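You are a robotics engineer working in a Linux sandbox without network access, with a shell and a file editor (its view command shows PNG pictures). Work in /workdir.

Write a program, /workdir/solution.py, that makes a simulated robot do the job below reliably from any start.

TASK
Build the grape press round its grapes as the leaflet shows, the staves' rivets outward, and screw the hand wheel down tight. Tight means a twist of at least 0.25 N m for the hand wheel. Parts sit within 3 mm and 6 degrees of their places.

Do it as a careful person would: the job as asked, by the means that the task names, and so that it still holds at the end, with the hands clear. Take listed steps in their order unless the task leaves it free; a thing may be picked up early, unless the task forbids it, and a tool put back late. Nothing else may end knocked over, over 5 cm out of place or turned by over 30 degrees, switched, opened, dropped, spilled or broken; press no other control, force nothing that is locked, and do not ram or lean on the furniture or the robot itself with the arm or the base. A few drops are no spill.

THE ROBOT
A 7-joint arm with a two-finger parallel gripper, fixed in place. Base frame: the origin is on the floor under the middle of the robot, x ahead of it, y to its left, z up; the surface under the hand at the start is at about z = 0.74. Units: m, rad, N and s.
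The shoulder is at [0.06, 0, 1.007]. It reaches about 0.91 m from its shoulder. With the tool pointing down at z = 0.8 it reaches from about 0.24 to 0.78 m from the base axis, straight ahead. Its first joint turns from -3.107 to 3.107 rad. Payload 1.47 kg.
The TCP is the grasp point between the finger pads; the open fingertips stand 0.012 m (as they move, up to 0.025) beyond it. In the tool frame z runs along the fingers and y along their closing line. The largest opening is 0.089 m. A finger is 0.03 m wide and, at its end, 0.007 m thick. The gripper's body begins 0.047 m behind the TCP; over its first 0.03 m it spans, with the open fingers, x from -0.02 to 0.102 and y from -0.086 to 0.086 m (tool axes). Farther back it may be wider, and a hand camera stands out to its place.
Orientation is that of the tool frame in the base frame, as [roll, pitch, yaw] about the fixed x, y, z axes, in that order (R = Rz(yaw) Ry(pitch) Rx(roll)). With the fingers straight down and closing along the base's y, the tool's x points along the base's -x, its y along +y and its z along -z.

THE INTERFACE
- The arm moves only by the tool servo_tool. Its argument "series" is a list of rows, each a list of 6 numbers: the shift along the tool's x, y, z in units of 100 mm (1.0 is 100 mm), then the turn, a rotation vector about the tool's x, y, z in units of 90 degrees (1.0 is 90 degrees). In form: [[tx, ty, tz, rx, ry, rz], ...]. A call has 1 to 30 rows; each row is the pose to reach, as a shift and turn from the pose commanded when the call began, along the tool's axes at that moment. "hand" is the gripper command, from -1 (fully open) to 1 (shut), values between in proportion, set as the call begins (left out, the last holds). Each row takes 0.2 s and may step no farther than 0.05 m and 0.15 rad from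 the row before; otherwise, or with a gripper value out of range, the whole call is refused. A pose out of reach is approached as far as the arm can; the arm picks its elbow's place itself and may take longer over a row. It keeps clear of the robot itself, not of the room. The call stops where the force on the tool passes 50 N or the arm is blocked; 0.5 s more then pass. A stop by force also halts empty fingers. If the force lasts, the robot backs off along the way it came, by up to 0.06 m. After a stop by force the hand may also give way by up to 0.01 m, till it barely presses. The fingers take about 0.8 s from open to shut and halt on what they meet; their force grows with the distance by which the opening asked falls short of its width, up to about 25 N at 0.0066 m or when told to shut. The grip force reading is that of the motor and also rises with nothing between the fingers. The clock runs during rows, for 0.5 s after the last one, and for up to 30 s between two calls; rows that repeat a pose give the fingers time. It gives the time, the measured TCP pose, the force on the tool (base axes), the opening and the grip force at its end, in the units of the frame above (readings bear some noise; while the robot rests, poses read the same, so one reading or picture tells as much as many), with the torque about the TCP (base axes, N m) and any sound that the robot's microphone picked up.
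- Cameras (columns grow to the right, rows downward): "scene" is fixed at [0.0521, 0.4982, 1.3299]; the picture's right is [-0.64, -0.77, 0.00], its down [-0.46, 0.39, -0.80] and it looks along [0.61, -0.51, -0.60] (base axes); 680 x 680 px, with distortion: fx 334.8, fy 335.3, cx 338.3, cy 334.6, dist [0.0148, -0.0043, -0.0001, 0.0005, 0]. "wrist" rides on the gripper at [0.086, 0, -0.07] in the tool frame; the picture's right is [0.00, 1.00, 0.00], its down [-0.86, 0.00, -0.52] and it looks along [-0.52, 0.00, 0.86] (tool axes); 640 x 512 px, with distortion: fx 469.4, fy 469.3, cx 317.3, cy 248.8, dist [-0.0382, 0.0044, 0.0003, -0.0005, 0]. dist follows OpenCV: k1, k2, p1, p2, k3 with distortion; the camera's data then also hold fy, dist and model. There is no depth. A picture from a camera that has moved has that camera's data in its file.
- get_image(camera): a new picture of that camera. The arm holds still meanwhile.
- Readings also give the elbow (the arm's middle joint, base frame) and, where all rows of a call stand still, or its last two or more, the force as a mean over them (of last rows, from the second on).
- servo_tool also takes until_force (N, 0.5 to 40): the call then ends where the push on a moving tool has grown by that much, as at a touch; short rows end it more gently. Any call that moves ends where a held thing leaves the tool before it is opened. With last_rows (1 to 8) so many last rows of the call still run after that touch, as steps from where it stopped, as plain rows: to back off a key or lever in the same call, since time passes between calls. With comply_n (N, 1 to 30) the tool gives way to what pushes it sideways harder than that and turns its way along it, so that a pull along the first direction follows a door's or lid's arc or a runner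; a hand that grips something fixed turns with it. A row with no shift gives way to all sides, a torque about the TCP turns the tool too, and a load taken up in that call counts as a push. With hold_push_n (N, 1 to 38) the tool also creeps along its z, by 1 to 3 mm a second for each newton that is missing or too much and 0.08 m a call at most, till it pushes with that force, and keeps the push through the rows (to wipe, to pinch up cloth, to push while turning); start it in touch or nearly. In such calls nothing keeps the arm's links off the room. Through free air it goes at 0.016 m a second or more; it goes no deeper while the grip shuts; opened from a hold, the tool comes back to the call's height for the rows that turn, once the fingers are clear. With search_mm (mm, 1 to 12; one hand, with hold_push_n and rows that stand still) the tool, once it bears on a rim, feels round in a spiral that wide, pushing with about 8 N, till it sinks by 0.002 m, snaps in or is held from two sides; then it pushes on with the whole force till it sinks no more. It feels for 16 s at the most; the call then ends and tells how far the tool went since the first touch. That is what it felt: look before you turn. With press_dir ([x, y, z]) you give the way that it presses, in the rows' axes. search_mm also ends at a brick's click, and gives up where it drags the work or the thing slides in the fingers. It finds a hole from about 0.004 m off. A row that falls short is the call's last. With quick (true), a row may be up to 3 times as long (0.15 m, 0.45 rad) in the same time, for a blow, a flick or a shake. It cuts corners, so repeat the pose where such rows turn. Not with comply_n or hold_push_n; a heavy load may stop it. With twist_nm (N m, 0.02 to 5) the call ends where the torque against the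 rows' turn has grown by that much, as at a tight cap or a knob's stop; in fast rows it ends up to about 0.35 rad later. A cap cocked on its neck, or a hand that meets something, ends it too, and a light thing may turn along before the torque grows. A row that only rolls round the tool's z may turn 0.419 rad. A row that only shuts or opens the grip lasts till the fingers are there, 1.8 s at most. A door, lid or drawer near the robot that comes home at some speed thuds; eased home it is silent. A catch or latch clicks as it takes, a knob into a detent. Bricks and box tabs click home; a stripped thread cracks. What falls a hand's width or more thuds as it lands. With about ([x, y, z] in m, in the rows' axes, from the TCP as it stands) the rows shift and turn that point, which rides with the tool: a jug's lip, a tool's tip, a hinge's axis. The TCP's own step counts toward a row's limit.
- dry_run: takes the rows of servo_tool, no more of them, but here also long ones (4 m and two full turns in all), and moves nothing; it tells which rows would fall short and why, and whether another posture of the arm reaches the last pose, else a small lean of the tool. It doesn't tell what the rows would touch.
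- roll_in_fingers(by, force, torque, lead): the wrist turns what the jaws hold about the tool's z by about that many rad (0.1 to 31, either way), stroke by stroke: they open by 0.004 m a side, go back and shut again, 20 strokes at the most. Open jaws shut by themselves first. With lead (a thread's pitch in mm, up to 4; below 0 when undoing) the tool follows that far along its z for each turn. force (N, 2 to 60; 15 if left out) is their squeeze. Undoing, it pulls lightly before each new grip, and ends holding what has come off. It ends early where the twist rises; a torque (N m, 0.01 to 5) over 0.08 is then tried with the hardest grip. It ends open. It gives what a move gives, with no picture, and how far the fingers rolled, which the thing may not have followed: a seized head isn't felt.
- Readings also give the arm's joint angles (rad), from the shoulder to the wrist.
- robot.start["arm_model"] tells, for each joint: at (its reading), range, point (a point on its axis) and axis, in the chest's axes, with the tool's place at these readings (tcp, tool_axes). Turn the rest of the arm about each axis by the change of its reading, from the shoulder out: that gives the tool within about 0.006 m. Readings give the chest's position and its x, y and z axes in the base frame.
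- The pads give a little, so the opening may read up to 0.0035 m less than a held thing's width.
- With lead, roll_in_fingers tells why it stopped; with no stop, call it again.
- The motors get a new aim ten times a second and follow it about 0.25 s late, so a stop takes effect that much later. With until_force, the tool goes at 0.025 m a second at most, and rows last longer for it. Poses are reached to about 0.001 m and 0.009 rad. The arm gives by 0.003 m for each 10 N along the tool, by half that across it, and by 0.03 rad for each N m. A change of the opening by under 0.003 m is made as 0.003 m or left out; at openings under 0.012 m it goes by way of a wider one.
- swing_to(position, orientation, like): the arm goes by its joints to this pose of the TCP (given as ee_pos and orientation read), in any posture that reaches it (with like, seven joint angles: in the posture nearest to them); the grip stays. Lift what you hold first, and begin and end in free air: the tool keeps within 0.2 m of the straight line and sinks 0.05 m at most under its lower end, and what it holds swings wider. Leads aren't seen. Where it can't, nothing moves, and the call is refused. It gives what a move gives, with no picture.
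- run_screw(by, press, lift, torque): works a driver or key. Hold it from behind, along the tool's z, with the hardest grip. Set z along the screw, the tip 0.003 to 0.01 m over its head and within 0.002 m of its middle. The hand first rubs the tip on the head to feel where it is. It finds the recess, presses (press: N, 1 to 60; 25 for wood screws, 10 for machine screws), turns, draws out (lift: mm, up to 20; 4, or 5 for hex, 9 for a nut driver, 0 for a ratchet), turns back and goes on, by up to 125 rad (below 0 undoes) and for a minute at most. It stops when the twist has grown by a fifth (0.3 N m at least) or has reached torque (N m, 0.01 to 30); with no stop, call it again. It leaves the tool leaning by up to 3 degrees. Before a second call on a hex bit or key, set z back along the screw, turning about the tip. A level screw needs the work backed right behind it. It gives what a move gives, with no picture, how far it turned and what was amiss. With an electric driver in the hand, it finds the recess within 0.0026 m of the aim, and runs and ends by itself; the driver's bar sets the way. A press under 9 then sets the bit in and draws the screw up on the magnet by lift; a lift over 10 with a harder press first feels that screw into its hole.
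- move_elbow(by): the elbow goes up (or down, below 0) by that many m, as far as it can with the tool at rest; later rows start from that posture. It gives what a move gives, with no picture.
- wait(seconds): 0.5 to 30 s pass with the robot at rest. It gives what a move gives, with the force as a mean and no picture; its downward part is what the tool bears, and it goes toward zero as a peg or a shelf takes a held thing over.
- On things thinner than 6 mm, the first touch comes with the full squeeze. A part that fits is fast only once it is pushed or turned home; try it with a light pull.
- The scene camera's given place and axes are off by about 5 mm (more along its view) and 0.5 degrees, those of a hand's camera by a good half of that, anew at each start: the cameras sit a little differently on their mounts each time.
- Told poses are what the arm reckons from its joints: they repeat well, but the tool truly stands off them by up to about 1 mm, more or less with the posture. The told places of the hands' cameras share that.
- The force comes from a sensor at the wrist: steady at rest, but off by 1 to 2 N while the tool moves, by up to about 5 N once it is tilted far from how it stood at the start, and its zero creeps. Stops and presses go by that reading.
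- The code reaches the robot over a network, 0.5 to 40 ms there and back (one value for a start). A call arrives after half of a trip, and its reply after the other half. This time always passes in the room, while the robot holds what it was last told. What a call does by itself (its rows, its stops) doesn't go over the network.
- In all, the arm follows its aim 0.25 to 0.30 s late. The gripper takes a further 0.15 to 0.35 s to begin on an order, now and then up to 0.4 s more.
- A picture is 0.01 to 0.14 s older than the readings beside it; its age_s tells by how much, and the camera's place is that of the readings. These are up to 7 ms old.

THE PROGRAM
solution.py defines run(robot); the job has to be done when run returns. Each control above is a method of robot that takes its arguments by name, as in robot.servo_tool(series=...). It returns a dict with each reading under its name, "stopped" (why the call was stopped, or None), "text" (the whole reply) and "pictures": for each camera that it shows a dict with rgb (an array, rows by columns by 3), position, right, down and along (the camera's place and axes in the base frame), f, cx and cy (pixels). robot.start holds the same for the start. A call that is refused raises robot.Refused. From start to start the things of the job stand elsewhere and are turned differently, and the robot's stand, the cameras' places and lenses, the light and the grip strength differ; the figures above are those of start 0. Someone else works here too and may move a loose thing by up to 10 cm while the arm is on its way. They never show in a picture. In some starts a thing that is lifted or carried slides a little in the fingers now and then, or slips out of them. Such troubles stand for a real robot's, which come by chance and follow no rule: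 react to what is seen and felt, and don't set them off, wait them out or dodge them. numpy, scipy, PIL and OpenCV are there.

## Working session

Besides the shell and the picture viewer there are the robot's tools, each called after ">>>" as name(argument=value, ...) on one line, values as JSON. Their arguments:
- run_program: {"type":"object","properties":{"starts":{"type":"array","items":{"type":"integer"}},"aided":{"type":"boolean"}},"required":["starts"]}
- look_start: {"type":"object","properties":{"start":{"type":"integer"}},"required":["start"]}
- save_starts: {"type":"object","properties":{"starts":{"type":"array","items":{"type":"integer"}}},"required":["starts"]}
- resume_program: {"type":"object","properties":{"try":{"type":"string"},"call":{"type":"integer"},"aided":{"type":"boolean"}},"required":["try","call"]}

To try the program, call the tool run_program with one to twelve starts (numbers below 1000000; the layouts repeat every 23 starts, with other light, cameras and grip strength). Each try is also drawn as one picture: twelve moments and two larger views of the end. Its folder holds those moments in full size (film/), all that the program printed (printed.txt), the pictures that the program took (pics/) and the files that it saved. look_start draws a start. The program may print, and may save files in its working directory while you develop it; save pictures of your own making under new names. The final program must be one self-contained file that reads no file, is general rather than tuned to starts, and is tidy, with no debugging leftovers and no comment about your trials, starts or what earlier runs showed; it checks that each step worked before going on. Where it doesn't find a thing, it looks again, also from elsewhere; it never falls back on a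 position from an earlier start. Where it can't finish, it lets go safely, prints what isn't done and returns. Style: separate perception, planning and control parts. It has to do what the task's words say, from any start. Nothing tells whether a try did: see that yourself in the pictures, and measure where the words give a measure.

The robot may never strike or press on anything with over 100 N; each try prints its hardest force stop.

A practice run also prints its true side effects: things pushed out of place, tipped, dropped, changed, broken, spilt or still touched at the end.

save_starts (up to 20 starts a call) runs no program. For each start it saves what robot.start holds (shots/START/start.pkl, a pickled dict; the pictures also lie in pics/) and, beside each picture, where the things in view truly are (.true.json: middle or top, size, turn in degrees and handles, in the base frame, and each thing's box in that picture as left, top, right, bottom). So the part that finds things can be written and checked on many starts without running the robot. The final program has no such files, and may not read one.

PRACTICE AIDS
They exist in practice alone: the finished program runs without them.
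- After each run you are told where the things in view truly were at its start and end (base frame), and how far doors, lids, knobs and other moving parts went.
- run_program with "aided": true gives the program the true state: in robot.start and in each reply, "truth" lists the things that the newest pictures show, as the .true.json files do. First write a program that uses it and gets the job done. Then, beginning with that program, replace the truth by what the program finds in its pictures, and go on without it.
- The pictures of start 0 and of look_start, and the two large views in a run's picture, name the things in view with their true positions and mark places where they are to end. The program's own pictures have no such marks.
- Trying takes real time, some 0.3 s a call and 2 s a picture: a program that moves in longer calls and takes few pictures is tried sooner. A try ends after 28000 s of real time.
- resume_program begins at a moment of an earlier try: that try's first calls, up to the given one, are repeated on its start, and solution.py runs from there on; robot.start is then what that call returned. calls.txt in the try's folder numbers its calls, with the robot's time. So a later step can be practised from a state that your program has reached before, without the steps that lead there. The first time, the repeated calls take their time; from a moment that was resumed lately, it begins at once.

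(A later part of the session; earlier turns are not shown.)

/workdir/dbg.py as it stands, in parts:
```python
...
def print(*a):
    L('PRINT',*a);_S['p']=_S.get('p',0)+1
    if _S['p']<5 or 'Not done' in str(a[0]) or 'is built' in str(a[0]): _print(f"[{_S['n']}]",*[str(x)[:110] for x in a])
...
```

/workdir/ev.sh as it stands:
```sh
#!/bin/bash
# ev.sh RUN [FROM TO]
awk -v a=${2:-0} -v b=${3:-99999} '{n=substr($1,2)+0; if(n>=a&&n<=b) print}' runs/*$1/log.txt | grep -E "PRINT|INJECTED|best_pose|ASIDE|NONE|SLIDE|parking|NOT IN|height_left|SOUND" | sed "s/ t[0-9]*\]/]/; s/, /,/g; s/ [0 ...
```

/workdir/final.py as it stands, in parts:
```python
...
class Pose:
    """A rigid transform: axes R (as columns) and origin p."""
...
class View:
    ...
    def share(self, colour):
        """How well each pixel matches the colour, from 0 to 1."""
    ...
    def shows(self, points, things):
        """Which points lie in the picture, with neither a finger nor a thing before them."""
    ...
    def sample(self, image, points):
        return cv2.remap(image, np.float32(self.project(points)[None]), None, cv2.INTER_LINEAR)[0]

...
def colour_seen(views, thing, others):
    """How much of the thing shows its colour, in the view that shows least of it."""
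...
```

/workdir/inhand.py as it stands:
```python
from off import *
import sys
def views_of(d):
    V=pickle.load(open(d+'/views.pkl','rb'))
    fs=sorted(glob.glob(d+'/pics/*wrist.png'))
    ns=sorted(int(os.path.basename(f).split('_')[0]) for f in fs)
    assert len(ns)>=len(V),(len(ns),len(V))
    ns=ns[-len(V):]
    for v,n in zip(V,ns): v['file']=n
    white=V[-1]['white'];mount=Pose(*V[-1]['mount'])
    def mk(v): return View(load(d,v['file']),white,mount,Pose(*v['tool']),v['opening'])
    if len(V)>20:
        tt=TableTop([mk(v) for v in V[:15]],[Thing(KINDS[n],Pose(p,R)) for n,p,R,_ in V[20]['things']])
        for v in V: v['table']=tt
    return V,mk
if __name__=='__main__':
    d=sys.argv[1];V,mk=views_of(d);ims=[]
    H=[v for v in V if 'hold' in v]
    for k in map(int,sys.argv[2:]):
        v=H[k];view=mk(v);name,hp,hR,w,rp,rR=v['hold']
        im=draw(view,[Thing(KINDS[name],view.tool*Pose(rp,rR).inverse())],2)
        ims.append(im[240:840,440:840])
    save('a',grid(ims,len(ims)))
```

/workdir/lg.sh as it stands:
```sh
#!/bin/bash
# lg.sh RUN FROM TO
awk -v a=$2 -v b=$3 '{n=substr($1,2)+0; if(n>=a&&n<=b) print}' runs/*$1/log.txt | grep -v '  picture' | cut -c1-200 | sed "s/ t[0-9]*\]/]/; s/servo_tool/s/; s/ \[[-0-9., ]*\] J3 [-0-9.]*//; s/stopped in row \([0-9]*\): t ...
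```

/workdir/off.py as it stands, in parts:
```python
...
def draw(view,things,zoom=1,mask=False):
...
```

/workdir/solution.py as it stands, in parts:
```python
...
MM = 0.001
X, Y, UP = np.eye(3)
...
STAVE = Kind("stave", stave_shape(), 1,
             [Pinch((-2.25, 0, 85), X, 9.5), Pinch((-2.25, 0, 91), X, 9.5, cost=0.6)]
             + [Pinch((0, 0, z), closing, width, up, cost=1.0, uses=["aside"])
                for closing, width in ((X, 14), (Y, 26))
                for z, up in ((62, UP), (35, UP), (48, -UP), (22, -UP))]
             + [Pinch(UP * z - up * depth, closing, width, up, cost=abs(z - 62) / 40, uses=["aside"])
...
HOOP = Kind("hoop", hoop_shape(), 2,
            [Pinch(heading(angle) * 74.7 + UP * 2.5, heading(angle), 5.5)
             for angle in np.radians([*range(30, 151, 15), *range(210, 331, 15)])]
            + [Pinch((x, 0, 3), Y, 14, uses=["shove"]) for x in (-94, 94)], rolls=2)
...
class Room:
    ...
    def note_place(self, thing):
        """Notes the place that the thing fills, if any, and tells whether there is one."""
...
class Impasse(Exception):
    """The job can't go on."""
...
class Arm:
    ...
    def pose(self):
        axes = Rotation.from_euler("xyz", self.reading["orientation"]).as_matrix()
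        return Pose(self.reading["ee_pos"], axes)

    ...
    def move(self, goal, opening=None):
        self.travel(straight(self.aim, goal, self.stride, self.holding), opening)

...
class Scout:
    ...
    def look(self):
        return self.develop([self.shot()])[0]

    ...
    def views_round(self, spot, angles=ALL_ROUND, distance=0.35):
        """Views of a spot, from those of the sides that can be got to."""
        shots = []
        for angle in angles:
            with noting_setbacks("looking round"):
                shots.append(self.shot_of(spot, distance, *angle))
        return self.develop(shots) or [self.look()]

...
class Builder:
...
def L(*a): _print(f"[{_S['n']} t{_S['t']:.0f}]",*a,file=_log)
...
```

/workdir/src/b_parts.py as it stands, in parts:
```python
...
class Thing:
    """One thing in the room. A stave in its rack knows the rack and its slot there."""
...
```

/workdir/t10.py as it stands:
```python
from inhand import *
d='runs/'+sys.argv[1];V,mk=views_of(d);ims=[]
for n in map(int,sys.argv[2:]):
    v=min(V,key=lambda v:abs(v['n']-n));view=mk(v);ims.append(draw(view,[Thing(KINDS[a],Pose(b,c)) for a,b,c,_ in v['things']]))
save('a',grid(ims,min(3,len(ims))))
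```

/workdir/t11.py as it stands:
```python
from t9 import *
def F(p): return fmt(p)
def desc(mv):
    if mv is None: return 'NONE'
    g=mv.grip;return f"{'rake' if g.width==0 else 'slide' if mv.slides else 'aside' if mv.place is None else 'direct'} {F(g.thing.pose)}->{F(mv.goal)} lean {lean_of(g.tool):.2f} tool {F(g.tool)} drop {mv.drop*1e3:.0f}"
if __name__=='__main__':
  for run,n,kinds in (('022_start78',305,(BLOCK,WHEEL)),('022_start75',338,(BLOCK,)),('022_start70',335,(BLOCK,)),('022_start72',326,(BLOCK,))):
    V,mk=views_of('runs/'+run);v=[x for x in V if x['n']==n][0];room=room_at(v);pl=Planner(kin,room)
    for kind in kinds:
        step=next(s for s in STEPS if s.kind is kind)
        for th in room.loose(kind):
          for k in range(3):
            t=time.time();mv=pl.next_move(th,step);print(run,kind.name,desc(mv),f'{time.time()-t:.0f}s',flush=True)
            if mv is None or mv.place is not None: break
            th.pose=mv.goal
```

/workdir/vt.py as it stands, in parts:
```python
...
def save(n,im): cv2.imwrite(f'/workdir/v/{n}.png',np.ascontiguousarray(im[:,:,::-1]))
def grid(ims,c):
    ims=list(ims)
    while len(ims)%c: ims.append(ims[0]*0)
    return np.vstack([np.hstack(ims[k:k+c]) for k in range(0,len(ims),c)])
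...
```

View /workdir/v/a.png

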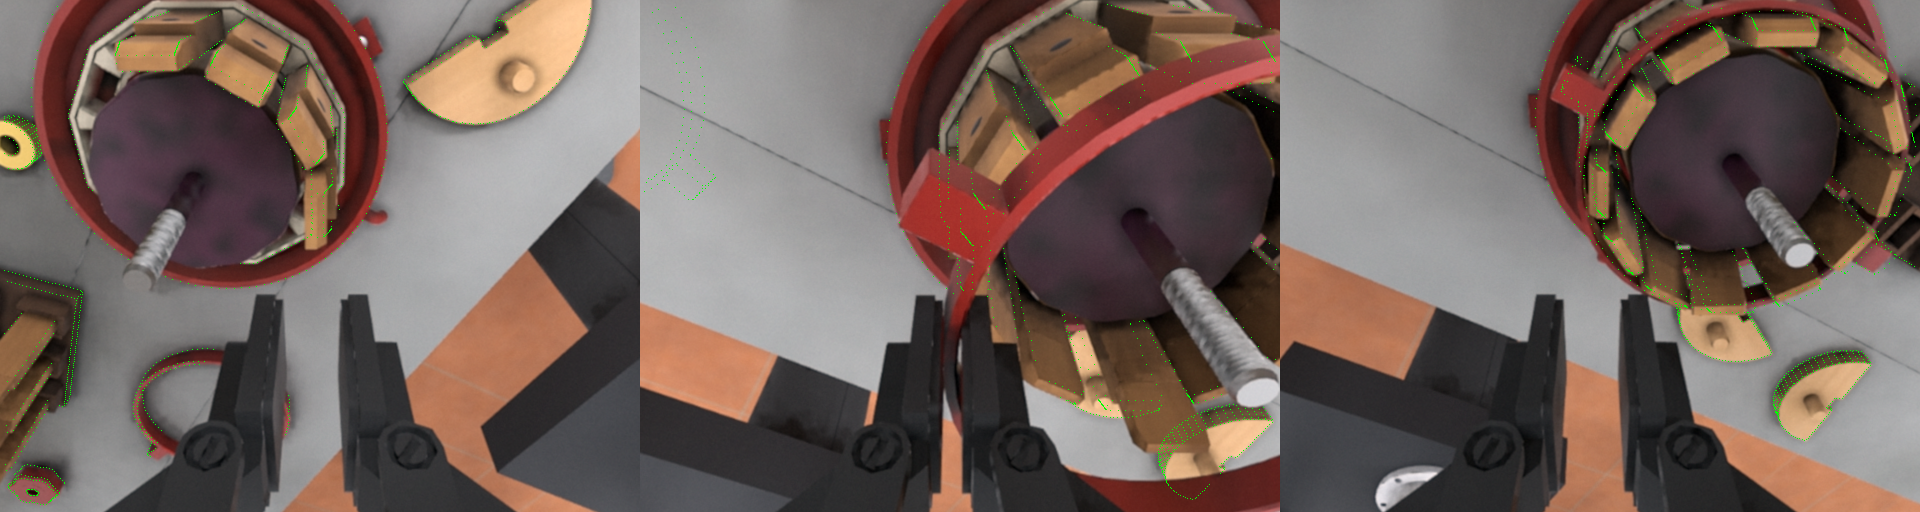

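```bash
cd /workdir; python3 t10.py 033_start164 70 239 244 260 270 278; ./lg.sh 033_start164 64 70;  ./lg.sh 033_start164 236 285
```

```text
[64] s 8 {} (500.9,-115.8,245.8,0.3,t0.4) w8.7 F [0.3,-0.1,-0.5] 
[65] hold_seen stave d[-0.1,-0.1,-0.1]r[-0.1,-0.6,-0.3]
[65] INJECTED RIM (7,0)
[66] s 5 {} (500.7,-123.8,181.5,-0.3,t0.5) w8.7 F [-0.2,0.1,-0.3] 
[67] s 11 {uf5.0} (500.9,-124.0,168.6,-0.3,t0.5) w8.7 F [0.3,0.2,0.5] touch5
[67] lower left 22.3
[68] s 3 {h0.66} (500.9,-124.0,168.6,-0.3,t0.5) w15.2 F [0.3,0.2,0.1] 
[69] s 3 {} (500.5,-123.9,258.8,-0.2,t0.5) w14.8 F [0.0,0.1,-0.1] 
[70] next_move stave from (560.9,170.2,12.0,63.6,t0.0) lean 0.00 roll 0.8 open 28 esc [0 0 0] to (466.0,10.4,36.0,120.0,t0.0) drop 0 
[236] s 12 {} (619.1,-297.2,345.4,20.0,t0.1) w8.7 F [0.3,0.1,-0.5] 
[237] s 23 {} (433.3,-49.4,344.6,-89.6,t0.3) w8.7 F [0.3,0.5,-0.3] 
[238] s 5 {} (433.1,-48.6,285.9,-90.1,t0.1) w8.7 F [0.2,0.3,-0.7] 
[239] hold_seen stave d[0.1,-0.4,-1.9]r[-0.0,-1.5,-0.2]
[240] s 2 {} (433.7,-48.6,268.7,-90.1,t1.5) w8.7 F [0.3,0.0,-0.4] 
[241] s 30 {uf5.0} (433.1,-48.6,145.7,-90.1,t1.5) w8.7 F [-0.1,0.2,0.5] touch30
[241] lower left 2.2
[242] s 3 {h0.66} (433.1,-48.6,145.7,-90.1,t1.5) w15.2 F [0.0,0.3,-0.4] 
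[243] s 3 {} (432.6,-48.3,235.2,-90.1,t1.8) w14.8 F [0.1,-0.1,-0.5] 
[244] next_move hoop from (328.9,227.6,0.0,80.9,t0.0) lean 0.00 roll 0.5 open 24 to (500.5,-49.4,116.0,90.0,t0.0) drop 30 
[245] s 16 {h0.47} (301.7,297.1,235.6,21.0,t0.0) w23.9 F [0.7,0.0,-0.6] 
[246] s 5 {} (302.3,296.9,96.7,20.9,t0.1) w23.9 F [0.5,0.4,-0.3] 
[247] near hoop 0.60 d[-2.1,0.0,0.0]r[0.0,0.0,0.0]
[247] refine hoop (328.9,227.2,0.0,81.0,t0.0) fit 0.72 d[2.1,-0.4,0.0]r[-0.0,0.0,0.1]
[247] next_move hoop from (328.9,227.2,0.0,81.0,t0.0) lean 0.00 roll 0.5 open 24 to (500.5,-49.4,116.0,90.0,t0.0) drop 30 
[248] s 2 {h0.47} (302.5,297.0,96.9,20.9,t0.0) w23.9 F [0.5,0.3,-0.6] 
[249] s 16 {uf5.0} (302.4,297.3,26.8,20.9,t0.0) w23.9 F [0.4,0.2,-0.2] 
[250] s 3 {h1.0} (302.4,297.3,27.8,20.8,t0.0) w5.3 F [0.1,-0.1,-0.1] 
[251] s 6 {uf15.0} (302.2,298.0,50.0,20.9,t0.3) w5.3 F [0.0,0.4,-2.7] 
[252] s 13 {} (301.6,297.8,261.4,20.9,t0.3) w5.3 F [0.3,0.1,-3.1] 
[253] s 20 {} (464.0,16.1,260.8,29.5,t0.0) w5.3 F [0.1,0.6,-2.2] 
[254] s 5 {} (462.9,15.3,200.4,30.0,t0.2) w5.3 F [0.0,-0.1,-2.2] 
[255] hold_seen hoop d[-0.2,-0.2,-0.1]r[0.3,0.1,-0.5]
[256] s 2 {} (463.3,15.6,184.3,29.6,t0.1) w5.3 F [0.0,0.5,-2.7] 
[257] s 3 {uf5.0} (463.5,16.0,172.4,29.6,t0.1) w5.3 F [0.4,0.2,-2.4] 
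[257] lower left -0.3
[258] s 3 {h0.66} (464.1,16.2,172.5,29.6,t0.1) w14.8 F [0.6,0.1,-0.3] 
[259] s 3 {} (464.0,15.9,262.7,29.6,t0.1) w14.8 F [0.5,0.4,-0.3] 
[260] seat_pose hoop n1 fit 0.49 d[0.7,0.1,0.0]r[-0.0,0.0,-0.1] | truth press hoop d[0.2,0.7,0.0] yaw -90.0 tilt 0
[260] colour_seen hoop 0.78
[260] next_move half plate from (364.9,-156.0,0.0,129.8,t0.0) lean 0.12 roll 0.1 open 34 to (500.5,-49.4,105.5,90.0,t0.0) drop 0 
[261] s 9 {h0.23} (343.4,-130.2,263.0,-20.3,t6.9) w33.8 F [0.6,0.7,0.0] 
[262] s 5 {} (343.2,-131.5,115.6,-20.3,t6.8) w33.8 F [-0.1,0.1,-0.3] 
[263] near half plate 0.90 d[0.0,0.0,0.0]r[0.0,0.0,0.0]
[263] refine half plate (364.6,-155.9,0.0,130.0,t0.0) fit 0.94 d[-0.4,-0.0,-0.0]r[0.0,-0.0,0.2]
[263] next_move half plate from (364.6,-155.9,0.0,130.0,t0.0) lean 0.12 roll 0.1 open 34 to (500.5,-49.4,105.5,90.0,t0.0) drop 0 
[264] s 2 {h0.23} (343.1,-131.4,115.5,-19.7,t6.8) w33.8 F [0.0,0.3,-0.3] 
[265] s 16 {uf5.0} (343.2,-130.9,45.0,-19.8,t6.8) w33.8 F [0.2,0.1,-0.2] 
[266] s 3 {h1.0} (343.3,-131.0,45.2,-19.7,t7.0) w16.0 F [0.4,0.3,-0.2] 
[267] s 5 {uf15.0} (343.2,-131.3,67.7,-19.7,t7.0) w16.0 F [0.0,0.1,-0.9] 
[268] s 13 {} (342.6,-130.5,274.2,-19.7,t7.0) w16.0 F [0.3,-0.2,-0.9] 
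[269] s 13 {} (500.4,-16.9,272.9,-59.8,t7.3) w16.0 F [0.3,-0.3,-1.0] 
[270] hold_seen half plate d[0.1,-0.6,-0.0]r[0.2,-0.0,0.3]
[271] s 3 {} (499.7,-16.8,253.9,-59.3,t6.9) w16.0 F [0.0,0.2,-1.1] 
[272] s 26 {uf5.0} (499.4,-16.3,151.5,-59.4,t6.9) w16.0 F [-0.1,0.3,0.3] touch26
[272] lower left 0.8
[273] s 3 {h0.54} (499.6,-16.3,151.5,-59.3,t6.8) w20.9 F [0.2,-0.1,-0.4] 
[274] s 3 {} (499.5,-15.9,241.6,-59.2,t7.0) w20.9 F [0.2,0.2,-0.7] 
[275] seat_pose half plate n1 fit 0.86 d[-0.2,0.7,0.0]r[0.0,0.0,0.2] | truth half plate d[0.2,0.6,0.0] yaw 90.0 tilt 0
[275] next_move half plate from (437.3,-327.6,0.0,174.9,t0.0) lean 0.12 roll 0.1 open 34 to (500.5,-49.4,105.5,-90.0,t0.0) drop 0 
[276] s 9 {h0.23} (403.9,-324.3,241.4,-35.3,t6.9) w33.8 F [0.5,0.2,-0.4] 
[277] s 4 {} (404.2,-324.1,115.8,-34.7,t6.6) w33.8 F [0.2,0.1,-0.1] 
[278] near half plate 0.91 d[0.0,0.0,0.0]r[0.0,0.0,0.0]
[278] refine half plate (437.2,-327.6,0.0,175.0,t0.0) fit 0.94 d[-0.0,-0.0,0.0]r[0.0,0.0,0.0]
[278] next_move half plate from (437.2,-327.6,0.0,175.0,t0.0) lean 0.12 roll 0.1 open 34 to (500.5,-49.4,105.5,-90.0,t0.0) drop 0 
[279] s 2 {h0.23} (405.0,-323.5,115.8,-35.3,t6.9) w33.8 F [0.0,0.1,-0.2] 
[280] s 16 {uf5.0} (404.6,-323.7,45.4,-35.2,t7.2) w33.8 F [0.6,0.6,-0.2] 
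[281] s 3 {h1.0} (404.7,-323.6,45.7,-35.2,t7.2) w16.0 F [0.2,0.4,-0.2] 
[282] s 5 {uf15.0} (405.2,-323.3,68.2,-35.2,t7.2) w16.0 F [0.2,0.3,-1.3] 
[283] s 13 {} (405.8,-323.7,273.8,-35.2,t7.2) w16.0 F [0.4,0.4,-0.7] 
[284] s 22 {} (499.2,-82.2,273.6,59.7,t7.0) w16.0 F [0.1,0.5,-1.0] 
[285] hold_seen half plate d[0.6,-0.5,-0.1]r[0.3,-0.1,0.1]
```

View /workdir/v/a.png

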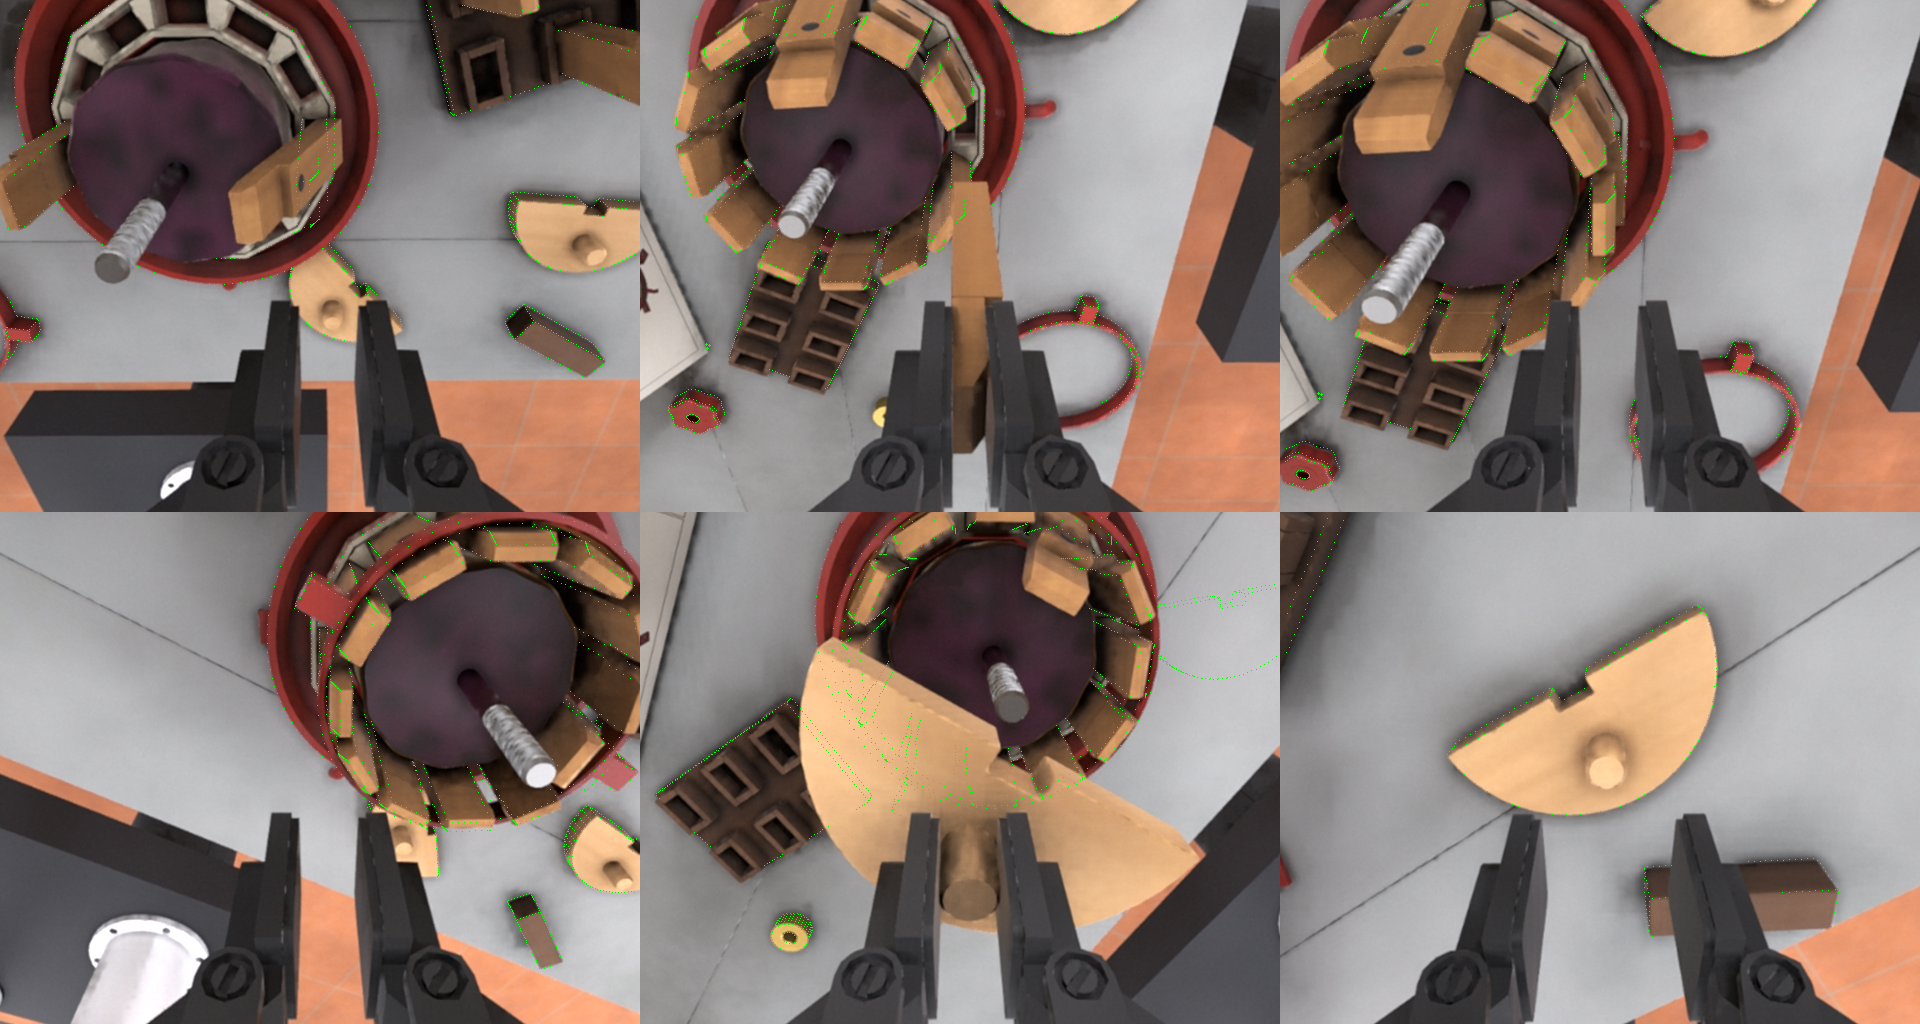

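```bash
cd /workdir; cp -r src /tmp/src_bak8; cat > x_insp.py <<'E'

# ---- test harness: misplaces some staves unnoticed, then looks all round and stops
_gi=Builder.goes_in;_lu=Builder.line_up;_cs=Builder.check_seats;_adv=Builder.advance
_rng=[None,0]
def _line_up(self,move,least,probe=(0,0)):
    if _rng[0] is None: _rng[0]=np.random.default_rng(int(abs(self.room.press.pose.p[0])*1e7))
    _S['bad']=move.grip.thing.kind is STAVE and move.place is not None and _rng[1]<3 and _rng[0].random()<0.25
    if _S['bad']:
        _rng[1]+=1;probe=[(7,0),(0,9),(0,-9),(4,3),(-4,6),(3,0),(0,4),(-3,-3)][_rng[0].integers(8)];L('INJECTED RIM',probe)
    return _lu(self,move,least,probe)
Builder.line_up=_line_up
Builder.goes_in=lambda self,move,left,entered: _S['bad'] or _gi(self,move,left,entered)
def _check(self,thing):
    if _S.get('bad'): self.scout.look();self.room.note_place(thing)
    else: _cs(self,thing)
Builder.check_seats=_check
def _advance(self,step):
    if step.kind is HOOP:
        L('INSPECT');self.scout.views_round(self.room.press.pose(UP*100*MM),distance=0.3);raise Impasse('stop')
    return _adv(self,step)
Builder.advance=_advance
E
./build.sh x_insp.py; tail -3 solution.py; cat build.sh
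```

```text
2489 final.py
        L('INSPECT');self.scout.views_round(self.room.press.pose(UP*100*MM),distance=0.3);raise Impasse('stop')
    return _adv(self,step)
Builder.advance=_advance
#!/bin/bash
cd /workdir; cat src/[a-h]_*.py > final.py
if [ "$1" = final ]; then cp final.py solution.py; else cat final.py dbg.py $1 > solution.py; fi
python3 -m py_compile solution.py && wc -l final.py
```

>>> run_program(starts=[165,166,167,168,169,170,171,172], aided=true)

```text
start 165: the program ran to its end; ended at 518 s after 285 calls; force stops 0; side effects: none; picture: runs/034_start165/film.png
truly, at the start (base frame, m): oak stave middle [0.495, 0.426, 0.807], turned 99.0 degrees; oak stave middle [0.502, 0.376, 0.807], turned 99.0 degrees; oak stave middle [0.51, 0.327, 0.807], turned 99.0 degrees; oak stave middle [0.552, 0.434, 0.807], turned 99.0 degrees; oak stave middle [0.56, 0.385, 0.807], turned 99.0 degrees; oak stave middle [0.567, 0.336, 0.807], turned 99.0 degrees; oak stave middle [0.535, 0.085, 0.807], turned -89.0 degrees; oak stave middle [0.536, 0.035, 0.807], turned -89.0 degrees; oak stave middle [0.536, -0.015, 0.807], turned -89.0 degrees; oak stave middle [0.593, 0.086, 0.807], turned -89.0 degrees; oak stave middle [0.594, 0.036, 0.807], turned -89.0 degrees; oak stave middle [0.594, -0.014, 0.807], turned -89.0 degrees; press hoop middle [0.326, 0.443, 0.748], turned -163.0 degrees; half plate middle [0.341, 0.087, 0.758], turned 94.0 degrees; dark block middle [0.351, -0.196, 0.752], turned -64.0 degrees; half plate middle [0.359, -0.024, 0.758], turned 84.0 degrees
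truly, at the end (base frame, m): oak stave middle [0.5, 0.269, 0.831], turned 90.0 degrees; oak stave middle [0.44, 0.235, 0.831], turned 150.0 degrees; oak stave middle [0.465, 0.26, 0.831], turned 120.0 degrees; oak stave middle [0.56, 0.234, 0.831], turned 30.0 degrees; oak stave middle [0.431, 0.2, 0.831], turned 180.0 degrees; oak stave middle [0.535, 0.26, 0.831], turned 60.0 degrees; oak stave middle [0.56, 0.166, 0.831], turned -30.0 degrees; oak stave middle [0.516, 0.122, 0.844], turned -93.0 degrees; oak stave middle [0.536, 0.141, 0.832], turned -60.0 degrees; oak stave middle [0.44, 0.165, 0.831], turned -150.0 degrees; oak stave middle [0.569, 0.2, 0.831], turned 0.0 degrees; oak stave middle [0.466, 0.14, 0.831], turned -120.0 degrees; press hoop middle [0.326, 0.443, 0.748], turned -163.0 degrees; half plate middle [0.341, 0.087, 0.758], turned 94.0 degrees; dark block middle [0.351, -0.196, 0.752], turned -64.0 degrees; half plate middle [0.359, -0.024, 0.758], turned 84.0 degrees
[76] stave: the fingers met something on their way down
[89] stave: the fingers met something on their way down
[102] stave: the fingers met something on their way down
[282] stop
[285] Not done: hoop, half plate, dark block, cross block, washer, hand wheel.

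start 166: the program ran to its end; ended at 466 s after 248 calls; force stops 0; side effects: none; picture: runs/034_start166/film.png
truly, at the start (base frame, m): oak stave middle [0.692, 0.345, 0.807], turned 59.0 degrees; oak stave middle [0.666, 0.303, 0.807], turned 59.0 degrees; oak stave middle [0.64, 0.26, 0.807], turned 59.0 degrees; oak stave middle [0.741, 0.315, 0.807], turned 59.0 degrees; oak stave middle [0.715, 0.273, 0.807], turned 59.0 degrees; oak stave middle [0.69, 0.23, 0.807], turned 59.0 degrees; oak stave middle [0.642, -0.108, 0.807], turned -88.0 degrees; oak stave middle [0.643, -0.158, 0.807], turned -88.0 degrees; oak stave middle [0.645, -0.208, 0.807], turned -88.0 degrees; oak stave middle [0.7, -0.106, 0.807], turned -88.0 degrees; oak stave middle [0.701, -0.156, 0.807], turned -88.0 degrees; oak stave middle [0.703, -0.206, 0.807], turned -88.0 degrees; press hoop middle [0.486, 0.283, 0.748], turned -85.0 degrees; half plate middle [0.459, -0.059, 0.758], turned 157.0 degrees; dark block middle [0.536, -0.194, 0.752], turned -56.0 degrees; half plate middle [0.557, -0.368, 0.758], turned 15.0 degrees
truly, at the end (base frame, m): oak stave middle [0.66, 0.085, 0.831], turned 30.0 degrees; oak stave middle [0.635, 0.11, 0.831], turned 60.0 degrees; oak stave middle [0.572, 0.172, 0.749], turned -86.0 degrees; oak stave middle [0.53, 0.05, 0.831], turned -180.0 degrees; oak stave middle [0.54, 0.085, 0.831], turned 150.0 degrees; oak stave middle [0.566, 0.11, 0.831], turned 119.0 degrees; oak stave middle [0.6, -0.019, 0.831], turned -90.0 degrees; oak stave middle [0.518, -0.036, 0.759], turned 157.0 degrees; oak stave middle [0.634, -0.01, 0.831], turned -60.0 degrees; oak stave middle [0.659, 0.014, 0.831], turned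 -30.0 degrees; oak stave middle [0.54, 0.015, 0.831], turned -150.0 degrees; oak stave middle [0.67, 0.045, 0.85], turned 5.0 degrees; press hoop middle [0.486, 0.283, 0.748], turned -85.0 degrees; half plate middle [0.459, -0.059, 0.758], turned 157.0 degrees; dark block middle [0.536, -0.194, 0.752], turned -56.0 degrees; half plate middle [0.557, -0.368, 0.758], turned 15.0 degrees
[245] stop
[248] Not done: hoop, half plate, dark block, cross block, washer, hand wheel.

start 167: the program ran to its end; ended at 462 s after 249 calls; force stops 0; side effects: none; picture: runs/034_start167/film.png
truly, at the start (base frame, m): oak stave middle [0.517, 0.454, 0.807], turned 94.0 degrees; oak stave middle [0.521, 0.405, 0.807], turned 94.0 degrees; oak stave middle [0.524, 0.355, 0.807], turned 94.0 degrees; oak stave middle [0.575, 0.459, 0.807], turned 94.0 degrees; oak stave middle [0.578, 0.409, 0.807], turned 94.0 degrees; oak stave middle [0.582, 0.359, 0.807], turned 94.0 degrees; oak stave middle [0.462, 0.003, 0.807], turned -102.0 degrees; oak stave middle [0.452, -0.046, 0.807], turned -102.0 degrees; oak stave middle [0.441, -0.095, 0.807], turned -102.0 degrees; oak stave middle [0.519, -0.01, 0.807], turned -102.0 degrees; oak stave middle [0.508, -0.058, 0.807], turned -102.0 degrees; oak stave middle [0.497, -0.107, 0.807], turned -102.0 degrees; press hoop middle [0.354, 0.383, 0.748], turned 16.0 degrees; half plate middle [0.316, -0.018, 0.758], turned -115.0 degrees; dark block middle [0.582, -0.022, 0.752], turned 84.0 degrees; half plate middle [0.392, -0.374, 0.758], turned 119.0 degrees
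truly, at the end (base frame, m): oak stave middle [0.485, 0.21, 0.831], turned 60.0 degrees; oak stave middle [0.45, 0.219, 0.831], turned 90.0 degrees; oak stave middle [0.415, 0.211, 0.831], turned 119.0 degrees; oak stave middle [0.51, 0.185, 0.831], turned 30.0 degrees; oak stave middle [0.38, 0.15, 0.831], turned -179.0 degrees; oak stave middle [0.39, 0.185, 0.831], turned 150.0 degrees; oak stave middle [0.415, 0.09, 0.831], turned -119.0 degrees; oak stave middle [0.483, 0.089, 0.831], turned -60.0 degrees; oak stave middle [0.45, 0.081, 0.831], turned -90.0 degrees; oak stave middle [0.39, 0.115, 0.831], turned -150.0 degrees; oak stave middle [0.519, 0.151, 0.831], turned 0.0 degrees; oak stave middle [0.508, 0.11, 0.85], turned -23.0 degrees; press hoop middle [0.354, 0.383, 0.748], turned 16.0 degrees; half plate middle [0.316, -0.018, 0.758], turned -115.0 degrees; dark block middle [0.582, -0.022, 0.752], turned 84.0 degrees; half plate middle [0.392, -0.374, 0.758], turned 119.0 degrees
[246] stop
[249] Not done: hoop, half plate, dark block, cross block, washer, hand wheel.

start 168: the program ran to its end; ended at 453 s after 247 calls; force stops 0; side effects: none; picture: runs/034_start168/film.png
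truly, at the start (base frame, m): oak stave middle [0.602, 0.229, 0.807], turned 90.0 degrees; oak stave middle [0.602, 0.179, 0.807], turned 90.0 degrees; oak stave middle [0.602, 0.129, 0.807], turned 90.0 degrees; oak stave middle [0.66, 0.229, 0.807], turned 90.0 degrees; oak stave middle [0.66, 0.179, 0.807], turned 90.0 degrees; oak stave middle [0.66, 0.129, 0.807], turned 90.0 degrees; oak stave middle [0.634, -0.207, 0.807], turned -103.0 degrees; oak stave middle [0.622, -0.256, 0.807], turned -103.0 degrees; oak stave middle [0.611, -0.304, 0.807], turned -103.0 degrees; oak stave middle [0.69, -0.22, 0.807], turned -103.0 degrees; oak stave middle [0.679, -0.269, 0.807], turned -103.0 degrees; oak stave middle [0.668, -0.318, 0.807], turned -103.0 degrees; press hoop middle [0.439, 0.24, 0.748], turned -163.0 degrees; half plate middle [0.44, -0.148, 0.758], turned -93.0 degrees; dark block middle [0.526, -0.295, 0.752], turned 65.0 degrees; half plate middle [0.398, -0.269, 0.758], turned 112.0 degrees
truly, at the end (base frame, m): oak stave middle [0.583, 0.061, 0.831], turned 60.0 degrees; oak stave middle [0.515, 0.06, 0.831], turned 120.0 degrees; oak stave middle [0.55, 0.069, 0.831], turned 90.0 degrees; oak stave middle [0.48, 0.0, 0.831], turned -180.0 degrees; oak stave middle [0.61, 0.054, 0.844], turned 27.0 degrees; oak stave middle [0.49, 0.035, 0.831], turned 150.0 degrees; oak stave middle [0.55, -0.069, 0.831], turned -90.0 degrees; oak stave middle [0.515, -0.06, 0.831], turned -120.0 degrees; oak stave middle [0.585, -0.06, 0.831], turned -60.0 degrees; oak stave middle [0.49, -0.035, 0.831], turned -150.0 degrees; oak stave middle [0.61, -0.034, 0.831], turned -30.0 degrees; oak stave middle [0.619, 0.0, 0.831], turned 0.0 degrees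; press hoop middle [0.439, 0.24, 0.748], turned -163.0 degrees; half plate middle [0.44, -0.148, 0.758], turned -93.0 degrees; dark block middle [0.526, -0.295, 0.752], turned 65.0 degrees; half plate middle [0.398, -0.269, 0.758], turned 112.0 degrees
[244] stop
[247] Not done: hoop, half plate, dark block, cross block, washer, hand wheel.

start 169: the program ran to its end; ended at 489 s after 261 calls; force stops 0; side effects: none; picture: runs/034_start169/film.png
truly, at the start (base frame, m): oak stave middle [0.629, 0.368, 0.807], turned 82.0 degrees; oak stave middle [0.621, 0.318, 0.807], turned 82.0 degrees; oak stave middle [0.614, 0.269, 0.807], turned 82.0 degrees; oak stave middle [0.686, 0.359, 0.807], turned 82.0 degrees; oak stave middle [0.679, 0.31, 0.807], turned 82.0 degrees; oak stave middle [0.671, 0.26, 0.807], turned 82.0 degrees; oak stave middle [0.63, -0.002, 0.807], turned -103.0 degrees; oak stave middle [0.619, -0.051, 0.807], turned -103.0 degrees; oak stave middle [0.608, -0.099, 0.807], turned -103.0 degrees; oak stave middle [0.687, -0.015, 0.807], turned -103.0 degrees; oak stave middle [0.676, -0.064, 0.807], turned -103.0 degrees; oak stave middle [0.665, -0.112, 0.807], turned -103.0 degrees; press hoop middle [0.408, 0.261, 0.748], turned 127.0 degrees; half plate middle [0.497, -0.088, 0.758], turned 76.0 degrees; dark block middle [0.395, -0.087, 0.752], turned -96.0 degrees; half plate middle [0.476, -0.216, 0.758], turned -22.0 degrees
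truly, at the end (base frame, m): oak stave middle [0.624, 0.209, 0.747], turned 149.0 degrees; oak stave middle [0.55, 0.17, 0.831], turned 90.0 degrees; oak stave middle [0.515, 0.16, 0.831], turned 120.0 degrees; oak stave middle [0.481, 0.1, 0.831], turned -180.0 degrees; oak stave middle [0.61, 0.134, 0.831], turned 30.0 degrees; oak stave middle [0.49, 0.135, 0.831], turned 150.0 degrees; oak stave middle [0.524, 0.04, 0.853], turned -120.0 degrees; oak stave middle [0.585, 0.04, 0.831], turned -60.0 degrees; oak stave middle [0.55, 0.03, 0.831], turned -90.0 degrees; oak stave middle [0.619, 0.1, 0.831], turned 0.0 degrees; oak stave middle [0.49, 0.065, 0.831], turned -150.0 degrees; oak stave middle [0.61, 0.065, 0.831], turned -30.0 degrees; press hoop middle [0.408, 0.261, 0.748], turned 127.0 degrees; half plate middle [0.497, -0.088, 0.758], turned 76.0 degrees; dark block middle [0.395, -0.087, 0.752], turned -96.0 degrees; half plate middle [0.476, -0.216, 0.758], turned -22.0 degrees
[156] stave: it sits askew in the fingers
[258] stop
[261] Not done: hoop, half plate, dark block, cross block, washer, hand wheel.

start 170: the program ran to its end; ended at 454 s after 249 calls; force stops 0; side effects: none; picture: runs/034_start170/film.png
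truly, at the start (base frame, m): oak stave middle [0.613, 0.218, 0.807], turned 102.0 degrees; oak stave middle [0.623, 0.169, 0.807], turned 102.0 degrees; oak stave middle [0.634, 0.12, 0.807], turned 102.0 degrees; oak stave middle [0.67, 0.23, 0.807], turned 102.0 degrees; oak stave middle [0.68, 0.181, 0.807], turned 102.0 degrees; oak stave middle [0.69, 0.132, 0.807], turned 102.0 degrees; oak stave middle [0.669, -0.112, 0.807], turned -96.0 degrees; oak stave middle [0.664, -0.161, 0.807], turned -96.0 degrees; oak stave middle [0.658, -0.211, 0.807], turned -96.0 degrees; oak stave middle [0.726, -0.118, 0.807], turned -96.0 degrees; oak stave middle [0.721, -0.167, 0.807], turned -96.0 degrees; oak stave middle [0.716, -0.217, 0.807], turned -96.0 degrees; press hoop middle [0.486, 0.262, 0.748], turned 92.0 degrees; half plate middle [0.403, -0.188, 0.758], turned 170.0 degrees; dark block middle [0.503, -0.256, 0.752], turned -62.0 degrees; half plate middle [0.498, -0.382, 0.758], turned -110.0 degrees
truly, at the end (base frame, m): oak stave middle [0.628, 0.058, 0.853], turned 60.0 degrees; oak stave middle [0.565, 0.06, 0.831], turned 121.0 degrees; oak stave middle [0.6, 0.07, 0.831], turned 90.0 degrees; oak stave middle [0.669, 0.0, 0.831], turned 0.0 degrees; oak stave middle [0.66, 0.034, 0.831], turned 30.0 degrees; oak stave middle [0.43, 0.085, 0.747], turned 132.0 degrees; oak stave middle [0.598, -0.07, 0.831], turned -90.0 degrees; oak stave middle [0.566, -0.06, 0.831], turned -120.0 degrees; oak stave middle [0.629, -0.065, 0.85], turned -58.0 degrees; oak stave middle [0.54, -0.035, 0.831], turned -150.0 degrees; oak stave middle [0.66, -0.035, 0.831], turned -30.0 degrees; oak stave middle [0.53, 0.0, 0.831], turned 180.0 degrees;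 press hoop middle [0.486, 0.262, 0.748], turned 92.0 degrees; half plate middle [0.403, -0.188, 0.758], turned 170.0 degrees; dark block middle [0.503, -0.256, 0.752], turned -62.0 degrees; half plate middle [0.498, -0.382, 0.758], turned -110.0 degrees
[246] stop
[249] Not done: hoop, half plate, dark block, cross block, washer, hand wheel.

start 171: the program ran to its end; ended at 466 s after 253 calls; force stops 0; side effects: none; picture: runs/034_start171/film.png
truly, at the start (base frame, m): oak stave middle [0.59, 0.39, 0.807], turned 76.0 degrees; oak stave middle [0.578, 0.342, 0.807], turned 76.0 degrees; oak stave middle [0.566, 0.293, 0.807], turned 76.0 degrees; oak stave middle [0.646, 0.376, 0.807], turned 76.0 degrees; oak stave middle [0.634, 0.328, 0.807], turned 76.0 degrees; oak stave middle [0.622, 0.279, 0.807], turned 76.0 degrees; oak stave middle [0.628, -0.021, 0.807], turned -121.0 degrees; oak stave middle [0.602, -0.063, 0.807], turned -121.0 degrees; oak stave middle [0.576, -0.106, 0.807], turned -121.0 degrees; oak stave middle [0.677, -0.051, 0.807], turned -121.0 degrees; oak stave middle [0.651, -0.094, 0.807], turned -121.0 degrees; oak stave middle [0.625, -0.136, 0.807], turned -121.0 degrees; press hoop middle [0.415, 0.305, 0.748], turned -104.0 degrees; half plate middle [0.411, 0.015, 0.758], turned 38.0 degrees; dark block middle [0.617, -0.219, 0.752], turned -170.0 degrees; half plate middle [0.407, -0.108, 0.758], turned 79.0 degrees
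truly, at the end (base frame, m): oak stave middle [0.585, 0.16, 0.831], turned 60.0 degrees; oak stave middle [0.55, 0.17, 0.831], turned 90.0 degrees; oak stave middle [0.515, 0.161, 0.831], turned 120.0 degrees; oak stave middle [0.48, 0.1, 0.831], turned -180.0 degrees; oak stave middle [0.61, 0.135, 0.831], turned 30.0 degrees; oak stave middle [0.489, 0.135, 0.831], turned 150.0 degrees; oak stave middle [0.515, 0.04, 0.831], turned -119.0 degrees; oak stave middle [0.585, 0.04, 0.831], turned -59.0 degrees; oak stave middle [0.55, 0.031, 0.831], turned -90.0 degrees; oak stave middle [0.639, 0.05, 0.797], turned -149.0 degrees; oak stave middle [0.49, 0.065, 0.831], turned -150.0 degrees; oak stave middle [0.686, 0.02, 0.753], turned -162.0 degrees; press hoop middle [0.415, 0.305, 0.748], turned -104.0 degrees; half plate middle [0.411, 0.015, 0.758], turned 38.0 degrees; dark block middle [0.617, -0.219, 0.752], turned -170.0 degrees; half plate middle [0.407, -0.108, 0.758], turned 79.0 degrees
[250] stop
[253] Not done: hoop, half plate, dark block, cross block, washer, hand wheel.

start 172: the program ran to its end; ended at 522 s after 283 calls; force stops 0; side effects: none; picture: runs/034_start172/film.png
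truly, at the start (base frame, m): oak stave middle [0.621, 0.321, 0.807], turned 100.0 degrees; oak stave middle [0.629, 0.272, 0.807], turned 100.0 degrees; oak stave middle [0.638, 0.222, 0.807], turned 100.0 degrees; oak stave middle [0.678, 0.331, 0.807], turned 100.0 degrees; oak stave middle [0.686, 0.282, 0.807], turned 100.0 degrees; oak stave middle [0.695, 0.232, 0.807], turned 100.0 degrees; oak stave middle [0.637, -0.115, 0.807], turned -57.0 degrees; oak stave middle [0.665, -0.157, 0.807], turned -57.0 degrees; oak stave middle [0.692, -0.199, 0.807], turned -57.0 degrees; oak stave middle [0.686, -0.083, 0.807], turned -57.0 degrees; oak stave middle [0.713, -0.125, 0.807], turned -57.0 degrees; oak stave middle [0.741, -0.167, 0.807], turned -57.0 degrees; press hoop middle [0.492, 0.33, 0.748], turned 93.0 degrees; half plate middle [0.443, -0.082, 0.758], turned 7.0 degrees; dark block middle [0.619, -0.37, 0.752], turned 128.0 degrees; half plate middle [0.806, -0.335, 0.758], turned -124.0 degrees
truly, at the end (base frame, m): oak stave middle [0.541, 0.142, 0.849], turned 149.0 degrees; oak stave middle [0.6, 0.169, 0.831], turned 90.0 degrees; oak stave middle [0.567, 0.162, 0.831], turned 120.0 degrees; oak stave middle [0.53, 0.101, 0.831], turned 180.0 degrees; oak stave middle [0.66, 0.135, 0.831], turned 30.0 degrees; oak stave middle [0.635, 0.16, 0.831], turned 60.0 degrees; oak stave middle [0.6, 0.03, 0.831], turned -90.0 degrees; oak stave middle [0.635, 0.04, 0.831], turned -61.0 degrees; oak stave middle [0.66, 0.066, 0.831], turned -30.0 degrees; oak stave middle [0.565, 0.04, 0.831], turned -120.0 degrees; oak stave middle [0.54, 0.065, 0.831], turned -150.0 degrees; oak stave middle [0.669, 0.101, 0.831], turned 0.0 degrees;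 press hoop middle [0.492, 0.33, 0.748], turned 93.0 degrees; half plate middle [0.443, -0.082, 0.758], turned 7.0 degrees; dark block middle [0.619, -0.37, 0.752], turned 128.0 degrees; half plate middle [0.806, -0.335, 0.758], turned -124.0 degrees
[81] stave: it sits askew in the fingers
[173] stave: it sits askew in the fingers
[280] stop
[283] Not done: hoop, half plate, dark block, cross block, washer, hand wheel.
```

```bash
cd /workdir; cat > t26.py <<'E'
from t11 import *
halo=np.array([(x,y,120) for x in range(-22,15,3) for y in range(-15,16,3)])*MM
for d in sys.argv[1:]:
    V,mk=views_of(d);vs=V[-6:];views=[mk(v) for v in vs]
    things=[Thing(KINDS[n],Pose(p,R)) for n,p,R,_ in vs[-1]['things']]
    T=[t for v in vs for t in v['truth'] if 'stave' in t['name']]
    out=[]
    for th in things:
        if th.kind is not STAVE: continue
        others=[o for o in things if o is not th]
        t=min(T,key=lambda t:np.linalg.norm(t['centre']-th.middle));err=np.linalg.norm(t['centre']-th.middle)*1e3
        P=th.pose(halo)
        occ=np.min([np.where(v.shows(P,[]),v.sample(v.share('oak'),P),1) for v in views],axis=0)
        out.append(f'{"*" if err>4 else ""}{err:.0f}:{colour_seen(views,th,others):.2f}/{occ.mean():.3f}')
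    print(d[5:],' '.join(out),flush=True)
E
OMP_NUM_THREADS=1 timeout 500 python3 t26.py runs/034_start*;  ./ev.sh 034_start165; ./lg.sh 034_start165 68 80
```

```text
034_start165 1:0.75/0.003 *23:0.49/0.000 2:0.79/0.030 1:0.87/0.026 1:0.84/0.000 1:0.86/0.000 1:0.81/0.013 0:0.84/0.000 1:0.73/0.000 0:0.73/0.000 0:0.73/0.000 0:0.69/0.000
034_start166 2:0.71/0.000 *34:0.00/0.000 2:0.75/0.000 3:0.63/0.088 2:0.73/0.000 *20:0.69/0.107 2:0.72/0.000 1:0.75/0.000 1:0.76/0.000 *34:0.00/0.000 2:0.71/0.000 2:0.61/0.000
034_start167 1:0.84/0.000 3:0.52/0.066 1:0.70/0.000 1:0.70/0.010 0:0.74/0.000 *20:0.59/0.089 0:0.67/0.000 1:0.72/0.000 0:0.66/0.000 1:0.67/0.000 1:0.65/0.000 1:0.57/0.004
034_start168 2:0.56/0.000 2:0.71/0.000 2:0.72/0.000 2:0.66/0.000 2:0.77/0.002 2:0.74/0.000 1:0.70/0.000 *22:0.50/0.000 1:0.75/0.006 2:0.69/0.000 1:0.71/0.000 0:0.64/0.042
034_start169 1:0.73/0.000 1:0.71/0.000 1:0.80/0.004 1:0.61/0.000 2:0.66/0.000 *36:0.01/0.000 *24:0.65/0.237 1:0.78/0.000 0:0.83/0.023 1:0.79/0.000 0:0.87/0.000 1:0.80/0.013
034_start170 *35:0.00/0.000 1:0.57/0.000 1:0.62/0.000 2:0.42/0.015 2:0.50/0.000 *23:0.56/0.185 3:0.54/0.067 1:0.65/0.000 *20:0.45/0.103 1:0.54/0.000 1:0.67/0.000 2:0.59/0.000
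034_start171 1:0.65/0.000 1:0.66/0.000 1:0.72/0.002 2:0.58/0.000 2:0.62/0.000 1:0.54/0.001 0:0.80/0.000 1:0.60/0.000 1:0.67/0.000 *36:0.00/0.000 0:0.77/0.023 *35:0.01/0.000
034_start172 2:0.57/0.000 2:0.56/0.000 2:0.65/0.000 1:0.65/0.000 1:0.66/0.004 2:0.57/0.000 2:0.57/0.000 2:0.59/0.000 1:0.65/0.000 4:0.56/0.066 1:0.54/0.000 *20:0.27/0.107
[66] INJECTED RIM (0,-9)
[76] PRINT stave: the fingers met something on their way down
[282] PRINT stop
[285] PRINT Not done: hoop,half plate,dark block,cross block,washer,hand wheel.
[68] s 20 {uf5.0} (491.8,133.7,167.8,-0.2,t0.3) w8.8 F [-0.3,0.0,0.1] touch15
[68] lower left 22.0
[69] s 3 {h0.66} (491.8,133.7,167.7,-0.2,t0.3) w14.8 F [-0.5,-0.1,0.3] 
[70] s 3 {} (491.2,133.4,258.3,-0.2,t0.4) w14.8 F [-0.3,-0.2,0.0] 
[71] next_move stave from (534.7,85.0,12.0,-90.2,t0.0) lean 0.00 roll 0.2 open 28 esc [0 0 0] to (559.2,165.4,36.0,-30.1,t0.0) drop 0 
[72] s 3 {h0.38} (534.6,87.4,258.0,-0.3,t0.4) w28.1 F [-0.7,-0.3,0.5] 
[73] s 3 {} (533.9,88.2,191.5,-0.2,t0.2) w28.1 F [-0.2,0.2,0.4] 
[74] near rack 0.72 d[0.0,0.0,0.0]r[0.0,0.0,0.0]
[74] refine rack (563.6,34.3,0.0,-89.1,t0.0) fit 0.45 d[0.1,-0.6,0.0]r[0.0,-0.0,1.1]
[74] next_move stave from (533.8,83.8,12.0,-89.1,t0.0) lean 0.00 roll 0.2 open 28 esc [0 0 0] to (559.2,165.4,36.0,-30.1,t0.0) drop 0 
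[75] s 2 {h0.38} (534.2,86.6,191.9,1.0,t0.4) w28.1 F [-0.6,-0.3,0.3] 
[76] s 16 {uf5.0} (534.9,86.1,129.0,0.9,t0.4) w28.1 F [-0.3,-0.6,1.6] touch16
[76] PRINT stave: the fingers met something on their way down
[77] s 3 {h0.23} (534.2,85.6,129.2,0.9,t0.4) w34.1 F [-0.6,-0.1,0.0] 
[78] s 6 {} (533.7,86.5,188.7,1.0,t0.1) w34.1 F [-0.2,0.3,0.4] 
[79] s 6 {} (533.6,86.8,384.1,0.9,t0.1) w34.1 F [0.0,0.2,0.6] 
[80] s 6 {h-1.0} (510.4,79.1,382.5,10.1,t28.5) w88.4 F [-2.0,0.3,-0.8] 
```

```bash
cd /workdir; cat > t27.py <<'E'
from t11 import *
d='runs/'+sys.argv[1];V,mk=views_of(d);vs=V[-6:];views=[mk(v) for v in vs]
things=[Thing(KINDS[n],Pose(p,R)) for n,p,R,_ in vs[-1]['things']]
ims=[]
for v in views[:3]:
    ims.append(draw(v,things)[80:440,140:500])
for v in views[:3]:
    ims.append(np.repeat((v.share('oak')*255).astype(np.uint8)[...,None],3,2)[80:440,140:500])
save('a',grid([cv2.resize(i,None,fx=1.6,fy=1.6) for i in ims],3))
E
python3 t27.py 034_start170
```

```text
(no output)
```

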